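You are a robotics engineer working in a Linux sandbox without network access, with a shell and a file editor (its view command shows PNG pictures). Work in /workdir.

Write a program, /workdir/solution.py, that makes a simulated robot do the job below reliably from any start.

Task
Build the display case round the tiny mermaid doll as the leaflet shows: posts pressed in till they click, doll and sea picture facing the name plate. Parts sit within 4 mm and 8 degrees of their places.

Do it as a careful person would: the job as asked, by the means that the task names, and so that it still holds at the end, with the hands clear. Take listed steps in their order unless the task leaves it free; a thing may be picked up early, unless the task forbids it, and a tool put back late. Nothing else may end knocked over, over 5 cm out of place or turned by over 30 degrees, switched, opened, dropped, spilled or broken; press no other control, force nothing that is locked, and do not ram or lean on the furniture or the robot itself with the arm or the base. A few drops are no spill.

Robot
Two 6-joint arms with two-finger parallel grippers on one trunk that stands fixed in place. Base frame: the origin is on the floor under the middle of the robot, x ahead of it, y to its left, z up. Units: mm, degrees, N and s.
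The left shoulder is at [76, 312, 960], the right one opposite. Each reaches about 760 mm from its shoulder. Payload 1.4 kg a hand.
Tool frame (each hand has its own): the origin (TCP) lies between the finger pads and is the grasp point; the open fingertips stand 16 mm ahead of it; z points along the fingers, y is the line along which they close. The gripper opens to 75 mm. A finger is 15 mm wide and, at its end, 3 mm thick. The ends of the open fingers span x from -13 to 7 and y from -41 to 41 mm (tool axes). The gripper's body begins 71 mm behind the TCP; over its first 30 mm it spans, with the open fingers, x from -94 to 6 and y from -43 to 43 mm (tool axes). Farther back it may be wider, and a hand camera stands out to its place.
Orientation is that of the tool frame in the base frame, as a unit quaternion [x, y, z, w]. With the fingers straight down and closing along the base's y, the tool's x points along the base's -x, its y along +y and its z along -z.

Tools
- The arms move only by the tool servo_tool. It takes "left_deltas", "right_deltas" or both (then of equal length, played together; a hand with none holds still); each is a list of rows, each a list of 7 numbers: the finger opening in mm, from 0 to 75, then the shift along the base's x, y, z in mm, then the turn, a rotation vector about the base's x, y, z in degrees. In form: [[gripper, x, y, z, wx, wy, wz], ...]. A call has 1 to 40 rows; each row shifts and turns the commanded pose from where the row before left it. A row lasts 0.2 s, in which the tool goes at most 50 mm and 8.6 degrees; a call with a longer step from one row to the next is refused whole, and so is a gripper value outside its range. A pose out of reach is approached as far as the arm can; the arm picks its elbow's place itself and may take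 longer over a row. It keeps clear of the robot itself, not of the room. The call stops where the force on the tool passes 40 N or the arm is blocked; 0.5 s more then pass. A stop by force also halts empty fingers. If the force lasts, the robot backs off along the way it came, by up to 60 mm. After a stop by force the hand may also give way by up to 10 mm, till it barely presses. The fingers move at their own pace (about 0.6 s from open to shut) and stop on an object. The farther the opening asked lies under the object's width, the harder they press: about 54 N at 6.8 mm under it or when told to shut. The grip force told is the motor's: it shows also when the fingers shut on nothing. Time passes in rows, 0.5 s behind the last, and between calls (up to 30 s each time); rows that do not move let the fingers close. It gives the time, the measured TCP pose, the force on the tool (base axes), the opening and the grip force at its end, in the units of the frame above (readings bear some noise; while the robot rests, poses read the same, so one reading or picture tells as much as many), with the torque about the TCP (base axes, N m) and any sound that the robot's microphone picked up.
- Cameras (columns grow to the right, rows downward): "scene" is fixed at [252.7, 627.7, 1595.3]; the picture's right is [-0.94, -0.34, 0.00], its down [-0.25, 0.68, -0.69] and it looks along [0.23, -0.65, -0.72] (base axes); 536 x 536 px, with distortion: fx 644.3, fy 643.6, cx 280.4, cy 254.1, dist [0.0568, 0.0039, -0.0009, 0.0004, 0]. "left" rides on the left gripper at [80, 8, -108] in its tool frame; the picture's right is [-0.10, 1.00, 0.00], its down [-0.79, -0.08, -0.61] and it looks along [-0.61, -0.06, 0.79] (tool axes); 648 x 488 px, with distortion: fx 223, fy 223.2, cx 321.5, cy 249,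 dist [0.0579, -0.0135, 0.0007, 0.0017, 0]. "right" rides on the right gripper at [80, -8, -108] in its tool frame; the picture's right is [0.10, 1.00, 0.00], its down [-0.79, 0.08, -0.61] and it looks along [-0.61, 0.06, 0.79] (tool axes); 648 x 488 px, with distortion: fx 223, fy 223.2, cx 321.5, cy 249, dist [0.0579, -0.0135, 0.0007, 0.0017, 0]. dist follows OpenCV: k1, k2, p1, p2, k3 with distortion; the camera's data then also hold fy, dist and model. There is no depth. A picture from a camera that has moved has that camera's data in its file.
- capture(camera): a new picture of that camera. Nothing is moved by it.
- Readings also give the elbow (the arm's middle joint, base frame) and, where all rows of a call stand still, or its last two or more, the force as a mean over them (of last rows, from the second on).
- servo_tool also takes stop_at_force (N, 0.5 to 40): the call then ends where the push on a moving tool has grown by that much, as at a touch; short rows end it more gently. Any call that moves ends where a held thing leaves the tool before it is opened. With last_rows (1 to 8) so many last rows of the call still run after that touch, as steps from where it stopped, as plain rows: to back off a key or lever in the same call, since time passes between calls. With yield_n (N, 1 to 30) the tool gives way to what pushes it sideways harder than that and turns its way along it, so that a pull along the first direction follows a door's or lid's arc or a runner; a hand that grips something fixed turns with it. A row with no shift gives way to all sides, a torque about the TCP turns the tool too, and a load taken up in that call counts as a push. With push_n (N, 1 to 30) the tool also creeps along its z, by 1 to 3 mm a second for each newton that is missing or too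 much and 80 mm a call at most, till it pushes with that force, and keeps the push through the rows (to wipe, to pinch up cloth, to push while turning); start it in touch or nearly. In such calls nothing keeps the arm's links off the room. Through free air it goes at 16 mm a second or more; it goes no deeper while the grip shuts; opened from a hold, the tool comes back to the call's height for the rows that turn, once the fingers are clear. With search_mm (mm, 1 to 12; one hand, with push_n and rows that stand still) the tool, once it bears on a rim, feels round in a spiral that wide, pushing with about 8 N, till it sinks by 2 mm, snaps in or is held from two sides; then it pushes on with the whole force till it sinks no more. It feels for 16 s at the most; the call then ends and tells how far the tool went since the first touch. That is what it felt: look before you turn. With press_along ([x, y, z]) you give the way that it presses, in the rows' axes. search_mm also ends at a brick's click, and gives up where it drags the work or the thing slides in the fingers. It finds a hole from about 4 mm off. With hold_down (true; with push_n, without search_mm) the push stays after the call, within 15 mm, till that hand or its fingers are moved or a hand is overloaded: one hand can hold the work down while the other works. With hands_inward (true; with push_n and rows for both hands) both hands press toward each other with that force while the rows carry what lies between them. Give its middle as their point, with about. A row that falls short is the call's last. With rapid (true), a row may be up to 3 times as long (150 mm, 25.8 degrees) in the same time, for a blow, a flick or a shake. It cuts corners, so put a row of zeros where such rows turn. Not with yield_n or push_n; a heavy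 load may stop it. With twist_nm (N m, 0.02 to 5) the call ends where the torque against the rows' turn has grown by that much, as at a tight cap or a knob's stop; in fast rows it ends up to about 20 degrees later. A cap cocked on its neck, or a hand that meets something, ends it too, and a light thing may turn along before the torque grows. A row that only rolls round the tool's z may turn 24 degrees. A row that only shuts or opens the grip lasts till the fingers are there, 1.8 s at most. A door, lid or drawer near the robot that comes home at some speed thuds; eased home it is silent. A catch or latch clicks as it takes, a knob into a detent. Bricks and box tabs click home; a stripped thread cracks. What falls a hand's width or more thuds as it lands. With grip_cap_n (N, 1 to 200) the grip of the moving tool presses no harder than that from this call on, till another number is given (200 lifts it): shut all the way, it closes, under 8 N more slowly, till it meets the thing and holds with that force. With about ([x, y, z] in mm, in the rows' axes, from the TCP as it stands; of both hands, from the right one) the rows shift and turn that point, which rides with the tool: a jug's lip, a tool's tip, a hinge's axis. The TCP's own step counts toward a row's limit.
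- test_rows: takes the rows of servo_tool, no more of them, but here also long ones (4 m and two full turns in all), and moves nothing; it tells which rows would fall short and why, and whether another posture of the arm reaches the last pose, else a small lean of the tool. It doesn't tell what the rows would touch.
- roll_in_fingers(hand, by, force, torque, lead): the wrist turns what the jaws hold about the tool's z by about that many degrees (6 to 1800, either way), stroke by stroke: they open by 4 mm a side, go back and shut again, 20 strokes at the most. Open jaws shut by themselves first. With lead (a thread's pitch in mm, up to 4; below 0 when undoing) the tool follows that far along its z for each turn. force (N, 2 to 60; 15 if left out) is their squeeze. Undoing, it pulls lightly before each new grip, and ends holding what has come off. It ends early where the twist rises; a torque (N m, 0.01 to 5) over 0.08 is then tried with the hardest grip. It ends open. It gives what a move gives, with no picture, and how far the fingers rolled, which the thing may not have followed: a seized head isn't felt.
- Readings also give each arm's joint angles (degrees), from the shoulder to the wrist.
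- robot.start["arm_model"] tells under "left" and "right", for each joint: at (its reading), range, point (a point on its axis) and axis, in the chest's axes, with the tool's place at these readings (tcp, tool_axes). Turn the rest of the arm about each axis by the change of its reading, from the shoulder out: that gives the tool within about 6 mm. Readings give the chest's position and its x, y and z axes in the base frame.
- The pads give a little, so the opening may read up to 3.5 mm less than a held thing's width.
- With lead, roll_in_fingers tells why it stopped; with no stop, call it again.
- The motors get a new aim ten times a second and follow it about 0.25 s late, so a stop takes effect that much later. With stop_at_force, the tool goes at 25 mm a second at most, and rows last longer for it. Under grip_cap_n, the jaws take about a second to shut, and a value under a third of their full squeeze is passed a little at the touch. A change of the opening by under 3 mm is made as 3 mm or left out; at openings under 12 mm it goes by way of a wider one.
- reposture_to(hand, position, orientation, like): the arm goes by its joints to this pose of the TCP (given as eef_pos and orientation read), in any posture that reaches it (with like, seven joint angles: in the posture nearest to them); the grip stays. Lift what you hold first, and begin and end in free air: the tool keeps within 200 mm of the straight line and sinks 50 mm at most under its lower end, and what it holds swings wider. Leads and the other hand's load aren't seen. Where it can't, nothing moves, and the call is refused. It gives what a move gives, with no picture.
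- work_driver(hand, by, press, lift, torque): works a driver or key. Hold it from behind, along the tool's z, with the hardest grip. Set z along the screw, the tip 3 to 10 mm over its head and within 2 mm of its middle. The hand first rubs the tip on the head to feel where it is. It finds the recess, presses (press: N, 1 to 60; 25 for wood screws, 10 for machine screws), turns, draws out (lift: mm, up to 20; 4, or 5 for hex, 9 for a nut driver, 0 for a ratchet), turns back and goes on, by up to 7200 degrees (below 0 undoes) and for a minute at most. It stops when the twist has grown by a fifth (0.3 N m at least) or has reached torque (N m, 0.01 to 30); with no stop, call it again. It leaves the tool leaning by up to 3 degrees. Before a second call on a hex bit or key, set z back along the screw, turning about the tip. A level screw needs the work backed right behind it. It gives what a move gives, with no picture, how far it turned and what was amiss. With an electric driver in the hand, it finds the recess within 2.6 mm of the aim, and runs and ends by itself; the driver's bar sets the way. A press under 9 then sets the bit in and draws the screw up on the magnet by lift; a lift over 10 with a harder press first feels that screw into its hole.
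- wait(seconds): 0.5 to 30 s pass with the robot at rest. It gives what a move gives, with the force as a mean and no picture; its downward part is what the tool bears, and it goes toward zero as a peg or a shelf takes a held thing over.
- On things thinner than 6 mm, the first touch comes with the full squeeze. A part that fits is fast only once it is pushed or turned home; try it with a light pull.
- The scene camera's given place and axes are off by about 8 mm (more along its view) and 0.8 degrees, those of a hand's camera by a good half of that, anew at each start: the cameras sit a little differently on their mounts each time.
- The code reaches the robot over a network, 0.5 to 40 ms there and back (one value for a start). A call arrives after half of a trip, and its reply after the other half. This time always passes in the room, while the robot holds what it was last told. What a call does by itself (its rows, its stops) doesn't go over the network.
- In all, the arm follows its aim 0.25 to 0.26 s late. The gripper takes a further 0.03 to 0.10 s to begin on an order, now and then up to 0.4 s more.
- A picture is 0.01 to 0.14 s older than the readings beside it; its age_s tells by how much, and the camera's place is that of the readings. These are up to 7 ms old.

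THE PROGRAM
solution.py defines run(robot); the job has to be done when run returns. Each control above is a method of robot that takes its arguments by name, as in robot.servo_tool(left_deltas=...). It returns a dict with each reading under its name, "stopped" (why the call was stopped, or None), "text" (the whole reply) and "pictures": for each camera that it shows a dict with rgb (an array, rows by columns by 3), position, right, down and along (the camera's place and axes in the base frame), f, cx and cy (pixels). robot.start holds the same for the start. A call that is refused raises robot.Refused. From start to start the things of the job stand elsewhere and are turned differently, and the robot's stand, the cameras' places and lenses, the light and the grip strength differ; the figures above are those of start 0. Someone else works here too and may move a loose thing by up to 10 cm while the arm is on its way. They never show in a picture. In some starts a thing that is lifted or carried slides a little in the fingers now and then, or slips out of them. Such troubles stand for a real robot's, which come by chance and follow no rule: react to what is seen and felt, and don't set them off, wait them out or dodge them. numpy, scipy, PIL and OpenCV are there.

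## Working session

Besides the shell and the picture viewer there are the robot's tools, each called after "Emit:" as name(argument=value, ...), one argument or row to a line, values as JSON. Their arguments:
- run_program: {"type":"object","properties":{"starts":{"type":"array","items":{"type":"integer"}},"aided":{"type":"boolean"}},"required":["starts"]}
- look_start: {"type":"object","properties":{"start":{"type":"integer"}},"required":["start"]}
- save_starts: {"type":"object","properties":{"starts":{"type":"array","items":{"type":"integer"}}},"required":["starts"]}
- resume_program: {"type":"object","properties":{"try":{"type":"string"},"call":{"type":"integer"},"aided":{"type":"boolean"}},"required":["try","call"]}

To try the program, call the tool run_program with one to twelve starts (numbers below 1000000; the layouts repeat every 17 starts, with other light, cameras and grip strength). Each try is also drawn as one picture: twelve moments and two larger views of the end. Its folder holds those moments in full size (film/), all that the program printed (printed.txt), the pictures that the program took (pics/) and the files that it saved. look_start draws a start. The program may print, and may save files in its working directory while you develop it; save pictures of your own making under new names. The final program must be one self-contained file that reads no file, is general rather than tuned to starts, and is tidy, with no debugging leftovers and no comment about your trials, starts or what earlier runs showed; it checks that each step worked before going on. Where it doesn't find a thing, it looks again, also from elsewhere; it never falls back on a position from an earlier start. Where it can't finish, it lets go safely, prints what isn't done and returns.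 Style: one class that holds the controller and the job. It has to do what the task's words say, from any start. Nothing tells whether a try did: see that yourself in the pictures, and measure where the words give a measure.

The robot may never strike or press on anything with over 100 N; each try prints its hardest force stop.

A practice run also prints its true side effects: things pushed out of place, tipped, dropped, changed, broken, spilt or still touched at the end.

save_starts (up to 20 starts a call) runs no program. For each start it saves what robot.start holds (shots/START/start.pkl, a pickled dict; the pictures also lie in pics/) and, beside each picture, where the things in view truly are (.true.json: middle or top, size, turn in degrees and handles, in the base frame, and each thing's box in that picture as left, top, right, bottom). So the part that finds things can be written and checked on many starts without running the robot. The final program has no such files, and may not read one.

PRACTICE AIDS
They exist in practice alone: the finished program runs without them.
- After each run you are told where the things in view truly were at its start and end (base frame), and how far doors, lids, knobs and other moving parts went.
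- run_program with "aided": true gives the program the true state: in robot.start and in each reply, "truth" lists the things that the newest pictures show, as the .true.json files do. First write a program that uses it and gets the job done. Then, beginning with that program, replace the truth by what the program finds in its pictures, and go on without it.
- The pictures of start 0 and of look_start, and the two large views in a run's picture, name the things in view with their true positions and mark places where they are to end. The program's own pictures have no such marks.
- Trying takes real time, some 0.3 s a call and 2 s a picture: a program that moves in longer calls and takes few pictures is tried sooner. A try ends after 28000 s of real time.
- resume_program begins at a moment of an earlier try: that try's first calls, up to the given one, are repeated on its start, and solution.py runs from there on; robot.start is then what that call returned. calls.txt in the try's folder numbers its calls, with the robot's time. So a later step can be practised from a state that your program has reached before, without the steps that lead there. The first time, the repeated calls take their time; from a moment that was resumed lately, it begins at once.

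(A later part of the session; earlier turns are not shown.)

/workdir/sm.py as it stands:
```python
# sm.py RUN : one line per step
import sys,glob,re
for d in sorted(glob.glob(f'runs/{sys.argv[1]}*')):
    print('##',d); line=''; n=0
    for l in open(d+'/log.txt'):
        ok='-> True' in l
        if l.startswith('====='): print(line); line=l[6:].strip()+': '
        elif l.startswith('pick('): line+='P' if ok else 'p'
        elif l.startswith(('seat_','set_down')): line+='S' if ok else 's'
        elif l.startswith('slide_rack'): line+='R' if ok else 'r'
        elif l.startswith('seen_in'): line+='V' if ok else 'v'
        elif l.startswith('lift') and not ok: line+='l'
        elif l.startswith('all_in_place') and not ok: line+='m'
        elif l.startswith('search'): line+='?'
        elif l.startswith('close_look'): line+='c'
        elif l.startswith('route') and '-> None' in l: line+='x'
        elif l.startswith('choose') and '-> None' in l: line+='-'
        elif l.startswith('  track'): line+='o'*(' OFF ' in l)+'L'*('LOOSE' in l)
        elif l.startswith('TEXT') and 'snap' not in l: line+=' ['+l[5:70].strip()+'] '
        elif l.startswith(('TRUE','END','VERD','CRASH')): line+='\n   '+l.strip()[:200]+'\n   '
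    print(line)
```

Emit:
run_program(
  starts=[18,21,22,23],
  aided=true,
)

```text
start 18: the program ran to its end; ended at 303 s after 252 calls; force stops 0; side effects: none; picture: runs/021_start18/film.png
truly, at the start (base frame, mm): case plinth middle [434.0, 81.0, 741.0], turned -99.0 degrees; sea backdrop middle [563.0, 211.0, 791.0], turned -110.0 degrees; clear pane middle [521.0, 227.0, 791.0], turned -110.0 degrees; clear pane middle [479.0, 243.0, 791.0], turned -110.0 degrees; clear pane middle [437.0, 258.0, 791.0], turned -110.0 degrees; tiny mermaid doll middle [359.0, -37.0, 778.0], turned -67.0 degrees; case lid middle [612.0, -35.0, 749.0], turned -97.0 degrees; grooved post middle [438.0, -33.0, 800.0], turned -99.0 degrees; grooved post middle [493.0, -41.0, 800.0], turned -99.0 degrees; grooved post middle [431.0, -76.0, 800.0], turned -99.0 degrees; grooved post middle [486.0, -85.0, 800.0], turned -99.0 degrees; post block middle [462.0, -59.0, 739.0], turned -99.0 degrees; slotted block middle [500.0, 235.0, 740.0], turned -110.0 degrees; closed laptop middle [550.0, 464.0, 738.0], turned -9.0 degrees
truly, at the end (base frame, mm): case plinth middle [434.0, 81.0, 741.0], turned -99.0 degrees; sea backdrop middle [483.0, 234.0, 791.0], turned -111.0 degrees; clear pane middle [441.0, 249.0, 791.0], turned -111.0 degrees; clear pane middle [398.0, 264.0, 791.0], turned -111.0 degrees; clear pane middle [357.0, 282.0, 791.0], turned -111.0 degrees; tiny mermaid doll middle [359.0, -37.0, 778.0], turned -67.0 degrees; case lid middle [612.0, -35.0, 749.0], turned -97.0 degrees; grooved post middle [491.0, 123.0, 804.0], turned -9.0 degrees; grooved post middle [493.0, -41.0, 800.0], turned -99.0 degrees; grooved post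 middle [475.0, 24.0, 804.0], turned -9.0 degrees; grooved post middle [486.0, -85.0, 800.0], turned -99.0 degrees; post block middle [462.0, -59.0, 739.0], turned -99.0 degrees; slotted block middle [419.0, 257.0, 740.0], turned -111.0 degrees; closed laptop middle [550.0, 464.0, 738.0], turned -9.0 degrees
Stopped: I find no way to bring the sea backdrop to its place. Not done: sea backdrop, doll, left front post, right front post, left pane, right pane, front pane, lid.
VERDICT FAIL sea backdrop[-158.8  -25.5  -17.5]y-12t0 doll[128.3 -55.6 -16.5]y32t0 left front post[-0.4 99.7  0. ]y0t0 right front post[-0.1 99.4  0. ]y0t0 left pane[-19.4 117.  -17.5]y78t0 right pane[-19.4 217.  -17.5]y78t0 front pane[-167.    30.6  -17.5]y-12t0 lid[  86.7  194.  -131.5]y2t0

start 21: the program ran to its end; ended at 1144 s after 1087 calls; force stops 1, the hardest at 41 N; side effects: none; picture: runs/021_start21/film.png
truly, at the start (base frame, mm): case plinth middle [434.0, 81.0, 741.0], turned -99.0 degrees; sea backdrop middle [624.0, 210.0, 791.0], turned -103.0 degrees; clear pane middle [580.0, 221.0, 791.0], turned -103.0 degrees; clear pane middle [537.0, 231.0, 791.0], turned -103.0 degrees; clear pane middle [493.0, 241.0, 791.0], turned -103.0 degrees; tiny mermaid doll middle [363.0, -43.0, 778.0], turned -69.0 degrees; case lid middle [608.0, -35.0, 749.0], turned -104.0 degrees; grooved post middle [445.0, -21.0, 800.0], turned -131.0 degrees; grooved post middle [487.0, -58.0, 800.0], turned -131.0 degrees; grooved post middle [416.0, -54.0, 800.0], turned -131.0 degrees; grooved post middle [459.0, -91.0, 800.0], turned -131.0 degrees; post block middle [452.0, -56.0, 739.0], turned -131.0 degrees; slotted block middle [558.0, 226.0, 740.0], turned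 -103.0 degrees; closed laptop middle [550.0, 464.0, 738.0], turned -9.0 degrees; photo printer middle [579.0, 557.0, 783.0], turned -9.0 degrees
truly, at the end (base frame, mm): case plinth middle [434.0, 81.0, 741.0], turned -99.0 degrees; sea backdrop middle [484.0, 73.0, 808.0], turned -99.0 degrees; clear pane middle [441.0, 131.0, 808.0], turned 171.0 degrees; clear pane middle [426.0, 32.0, 808.0], turned 171.0 degrees; clear pane middle [384.0, 90.0, 808.0], turned 81.0 degrees; tiny mermaid doll middle [433.0, 82.0, 794.0], turned -99.0 degrees; case lid middle [434.0, 81.0, 880.0], turned -99.0 degrees; grooved post middle [491.0, 123.0, 804.0], turned -99.0 degrees; grooved post middle [377.0, 40.0, 804.0], turned -99.0 degrees; grooved post middle [475.0, 24.0, 804.0], turned -99.0 degrees; grooved post middle [392.0, 139.0, 804.0], turned -99.0 degrees; slotted block middle [476.0, 240.0, 740.0], turned -105.0 degrees; post block middle [451.0, -56.0, 739.0], turned -131.0 degrees; closed laptop middle [550.0, 464.0, 738.0], turned -9.0 degrees; photo printer middle [579.0, 557.0, 783.0], turned -9.0 degrees
The display case is built.
VERDICT PASS

start 22: the program ran to its end; ended at 319 s after 217 calls; force stops 0; side effects: dc post0 on the floor; picture: runs/021_start22/film.png
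truly, at the start (base frame, mm): case plinth middle [434.0, 11.0, 741.0], turned -99.0 degrees; sea backdrop middle [539.0, 147.0, 791.0], turned -99.0 degrees; clear pane middle [494.0, 154.0, 791.0], turned -99.0 degrees; clear pane middle [450.0, 161.0, 791.0], turned -99.0 degrees; clear pane middle [406.0, 168.0, 791.0], turned -99.0 degrees; tiny mermaid doll middle [609.0, 84.0, 778.0], turned -170.0 degrees; case lid middle [612.0, -113.0, 749.0], turned -99.0 degrees; grooved post middle [440.0, -90.0, 800.0], turned -94.0 degrees; grooved post middle [496.0, -94.0, 800.0], turned -94.0 degrees; grooved post middle [437.0, -134.0, 800.0], turned -94.0 degrees; grooved post middle [493.0, -138.0, 800.0], turned -94.0 degrees; slotted block middle [472.0, 158.0, 740.0], turned -99.0 degrees; post block middle [466.0, -114.0, 739.0], turned -94.0 degrees; closed laptop middle [550.0, 393.0, 738.0], turned -9.0 degrees; photo printer middle [579.0, 487.0, 783.0], turned -9.0 degrees
truly, at the end (base frame, mm): case plinth middle [434.0, 11.0, 741.0], turned -99.0 degrees; sea backdrop middle [539.0, 147.0, 791.0], turned -99.0 degrees; clear pane middle [494.0, 154.0, 791.0], turned -99.0 degrees; clear pane middle [450.0, 161.0, 791.0], turned -99.0 degrees; clear pane middle [406.0, 168.0, 791.0], turned -99.0 degrees; tiny mermaid doll middle [609.0, 84.0, 778.0], turned -170.0 degrees; case lid middle [612.0, -113.0, 749.0], turned -99.0 degrees; grooved post middle [409.0, -362.0, 9.0], turned 109.0 degrees; grooved post middle [496.0, -94.0, 800.0], turned -94.0 degrees; grooved post middle [491.0, 52.0, 804.0], turned -98.0 degrees; grooved post middle [493.0, -138.0, 800.0], turned -94.0 degrees; slotted block middle [472.0, 158.0, 740.0], turned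 -99.0 degrees; post block middle [466.0, -114.0, 739.0], turned -94.0 degrees; closed laptop middle [550.0, 393.0, 738.0], turned -9.0 degrees; photo printer middle [579.0, 487.0, 783.0], turned -9.0 degrees
Stopped: the right back post won't go into its place. Not done: right back post, sea backdrop, doll, left front post, right front post, left pane, right pane, front pane, lid.
VERDICT FAIL right back post[44.  27.7 -4. ]y5t0 sea backdrop[-150.8   32.4  -17.5]y0t0 doll[-99.5 161.4 -16.5]y-71t0 left front post[ 0.6 99.9  0. ]y1t0 right front post[ 44.  127.7  -4. ]y5t0 left pane[ -7.7 100.7 -17.5]y-90t0 right pane[ -7.7 200.7 -17.5]y-90t0 front pane[-150.7   -2.2  -17.5]y0t0 lid[  94.6  195.2 -131.5]y0t0

start 23: the program ran to its end; ended at 736 s after 740 calls; force stops 0; side effects: none; picture: runs/021_start23/film.png
truly, at the start (base frame, mm): case plinth middle [434.0, 152.0, 741.0], turned -99.0 degrees; sea backdrop middle [559.0, 307.0, 791.0], turned -86.0 degrees; clear pane middle [514.0, 303.0, 791.0], turned -86.0 degrees; clear pane middle [469.0, 300.0, 791.0], turned -86.0 degrees; clear pane middle [424.0, 297.0, 791.0], turned -86.0 degrees; tiny mermaid doll middle [363.0, 38.0, 778.0], turned -62.0 degrees; case lid middle [612.0, 29.0, 749.0], turned -99.0 degrees; grooved post middle [438.0, 38.0, 800.0], turned -99.0 degrees; grooved post middle [493.0, 30.0, 800.0], turned -99.0 degrees; grooved post middle [431.0, -5.0, 800.0], turned -99.0 degrees; grooved post middle [486.0, -14.0, 800.0], turned -99.0 degrees; slotted block middle [491.0, 302.0, 740.0], turned -86.0 degrees; post block middle [462.0, 12.0, 739.0], turned -99.0 degrees; closed laptop middle [550.0, 534.0, 738.0], turned -9.0 degrees
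truly, at the end (base frame, mm): case plinth middle [434.0, 152.0, 741.0], turned -99.0 degrees; sea backdrop middle [483.0, 145.0, 808.0], turned -99.0 degrees; clear pane middle [426.0, 103.0, 808.0], turned -9.0 degrees; clear pane middle [442.0, 201.0, 808.0], turned -9.0 degrees; clear pane middle [384.0, 161.0, 808.0], turned -99.0 degrees; tiny mermaid doll middle [434.0, 152.0, 794.0], turned -100.0 degrees; case lid middle [435.0, 152.0, 880.0], turned -99.0 degrees; grooved post middle [491.0, 194.0, 804.0], turned -9.0 degrees; grooved post middle [392.0, 210.0, 804.0], turned -9.0 degrees; grooved post middle [475.0, 95.0, 804.0], turned -99.0 degrees; grooved post middle [377.0, 111.0, 804.0], turned -99.0 degrees; slotted block middle [485.0, 299.0, 740.0], turned -84.0 degrees; post block middle [462.0, 12.0, 739.0], turned -99.0 degrees; closed laptop middle [550.0, 534.0, 738.0], turned -9.0 degrees
The display case is built.
VERDICT PASS
```

```bash
cd /workdir && ls && wc -l src/*.py && python3 sm.py 021
```

```text
__pycache__
ba.py
cal017.pkl
cams.pkl
clean.sh
dev.py
dfit.py
dl.py
ed.py
fing.py
geom.pkl
k0.py
kin.py
lg.sh
lib.py
mk.sh
mk2.sh
o1.txt
o2.txt
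ov.py
p1.py
p2.py
p3.py
pics
rp.py
runs
shots
sm.py
solution.py
src
src_v1
src_v2
start0
t1.py
t10.py
t11.py
t12.py
t13.py
t14.py
t15.py
t16.py
t17.py
t18.py
t19.py
t2.py
t3.py
t4.py
t5.py
t6.py
t7.py
t8.py
t9.py
v
vis.py
vw.py
   664 src/a_head.py
   277 src/b_track.py
   105 src/c_move.py
   159 src/d_plan.py
   106 src/dev_base.py
    34 src/dev_e1.py
     6 src/dev_e2.py
    13 src/dev_e3.py
   162 src/e_find.py
   278 src/f_job.py
  1804 total
## runs/021_start18
???c?o?co?o?c??cL?
left back post 53.5: LPSV
right back post 108.2: LPLSLLV
sea backdrop 170.5: -----LPL
   TRUE MOVE sea backdrop [559.0, 213.0, 791.0] -110.0 -> [553.0, 214.0, 791.0] -110.0 0
   
   TRUE MOVE slotted block [495.0, 236.0, 740.0] -110.0 -> [489.0, 237.0, 740.0] -110.0 0
   L
   TRUE MOVE slotted block [477.0, 238.0, 740.0] -110.0 -> [471.0, 239.0, 740.0] -110.0 0
   
   TRUE MOVE sea backdrop [530.0, 217.0, 791.0] -110.0 -> [524.0, 218.0, 791.0] -110.0 0
   
   TRUE MOVE sea backdrop [524.0, 218.0, 791.0] -110.0 -> [518.0, 219.0, 791.0] -110.0 0
   
   TRUE MOVE slotted block [460.0, 240.0, 740.0] -110.0 -> [453.0, 241.0, 740.0] -110.0 0
   
   TRUE MOVE sea backdrop [518.0, 219.0, 791.0] -110.0 -> [512.0, 220.0, 791.0] -110.0 0
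   
   TRUE MOVE slotted block [453.0, 241.0, 740.0] -110.0 -> [447.0, 242.0, 740.0] -110.0 0
   
   TRUE MOVE sea backdrop [507.0, 221.0, 791.0] -110.0 -> [501.0, 223.0, 791.0] -110.0 0
   
   TRUE MOVE slotted block [442.0, 243.0, 740.0] -110.0 -> [436.0, 244.0, 740.0] -110.0 0
   Lr-PLLLLLLr--
   END 303.3 2
   
   VERDICT FAIL sea backdrop[-158.8  -25.5  -17.5]y-12t0 doll[128.3 -55.6 -16.5]y32t0 left front post[-0.4 99.7  0. ]y0t0 right front post[-0.1 99.4  0. ]y0t0 left pane[-19.4 117.  -17.5]y78t0 right pane
   
## runs/021_start21
???c??c??c??c?
left back post 51.9: PLSV
right back post 102.9: PssSV
sea backdrop 208.7: ------LPLL
   TRUE MOVE slotted block [554.0, 227.0, 740.0] -103.0 -> [548.0, 228.0, 740.0] -103.0 0
   L
   TRUE MOVE sea backdrop [615.0, 212.0, 791.0] -103.0 -> [609.0, 214.0, 791.0] -103.0 0
   
   TRUE MOVE slotted block [548.0, 228.0, 740.0] -103.0 -> [542.0, 229.0, 740.0] -103.0 0
   LL
   TRUE MOVE sea backdrop [605.0, 214.0, 791.0] -103.0 -> [597.0, 216.0, 791.0] -103.0 5
   L
   TRUE MOVE sea backdrop [592.0, 218.0, 791.0] -103.0 -> [583.0, 219.0, 791.0] -103.0 5
   
   TRUE MOVE slotted block [530.0, 232.0, 740.0] -103.0 -> [521.0, 233.0, 740.0] -103.0 0
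   LLLLLLrLprprP
   TRUE MOVE sea backdrop [569.0, 223.0, 791.0] -103.0 -> [562.0, 224.0, 791.0] -102.0 5
   
   TRUE MOVE slotted block [507.0, 237.0, 740.0] -103.0 -> [500.0, 238.0, 740.0] -102.0 0
   L
   TRUE MOVE sea backdrop [562.0, 224.0, 791.0] -102.0 -> [546.0, 226.0, 791.0] -102.0 5
   
   TRUE MOVE slotted block [500.0, 238.0, 740.0] -102.0 -> [484.0, 240.0, 740.0] -102.0 0
   L
   TRUE MOVE sea backdrop [546.0, 226.0, 791.0] -102.0 -> [534.0, 229.0, 791.0] -102.0 5
   
   TRUE MOVE slotted block [484.0, 240.0, 740.0] -102.0 -> [472.0, 242.0, 740.0] -102.0 0
   L
   TRUE MOVE sea backdrop [534.0, 229.0, 791.0] -102.0 -> [518.0, 231.0, 791.0] -102.0 5
   
   TRUE MOVE slotted block [472.0, 242.0, 740.0] -102.0 -> [456.0, 244.0, 740.0] -102.0 0
   L
   TRUE MOVE sea backdrop [518.0, 231.0, 791.0] -102.0 -> [507.0, 232.0, 791.0] -102.0 5
   
   TRUE MOVE slotted block [456.0, 244.0, 740.0] -102.0 -> [445.0, 246.0, 740.0] -102.0 0
   LLRLLPLLLSV
doll 440.0: PLLsSV
left front post 528.1: LLPLLLSV
right front post 582.2: LPLLSLV
left pane 644.3: LPoooLLSV
right pane 702.4: LLPoLLLLLSV
front pane 755.2: PLLLLr [stopped in row 12 (left hand): the force on the tool passed its l] prLLLPLLLLLrLPLLLL
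   TRUE MOVE slotted block [453.0, 245.0, 740.0] -103.0 -> [462.0, 243.0, 740.0] -104.0 0
   LLrLLPLL
   TRUE MOVE slotted block [465.0, 243.0, 740.0] -104.0 -> [472.0, 241.0, 740.0] -105.0 0
   LLLLLrPoLLLSV
lid 1086.0: LPoLSV
   END 1143.8 10
   
   VERDICT PASS
   
## runs/021_start22
???L??c?o?cL??cL?oL?coL?o?c?o?c?o?c?oL
left back post 118.0: oLo [heard: thud] poooLpooLoLpoLoLoLoLPooLLoLLoLLoLLoLLoLsLoLLoLLoLSooLV
right back post 240.2: oLoopooopooopooopooopooopooopooop
   END 319.3 1
   
   VERDICT FAIL right back post[44.  27.7 -4. ]y5t0 sea backdrop[-150.8   32.4  -17.5]y0t0 doll[-99.5 161.4 -16.5]y-71t0 left front post[ 0.6 99.9  0. ]y1t0 right front post[ 44.  127.7  -4. ]y5t0 left p
   
## runs/021_start23
???c??c??c??c?
left back post 53.0: PSV
right back post 103.1: PSV
sea backdrop 144.9: LLPLLoLoLooLLrLPLSV
doll 261.1: LPLLsSV
left front post 329.8: PLSV
right front post 380.3: PLSV
left pane 425.6: LPSV
right pane 482.3: LLPSLV
front pane 534.8: PLL
   TRUE MOVE slotted block [473.0, 303.0, 740.0] -86.0 -> [479.0, 300.0, 740.0] -86.0 0
   rLLLPLLLLLLLLLLLLLRLLPLLSV
lid 679.3: PLLSV
   END 735.6 10
   
   VERDICT PASS
   
```

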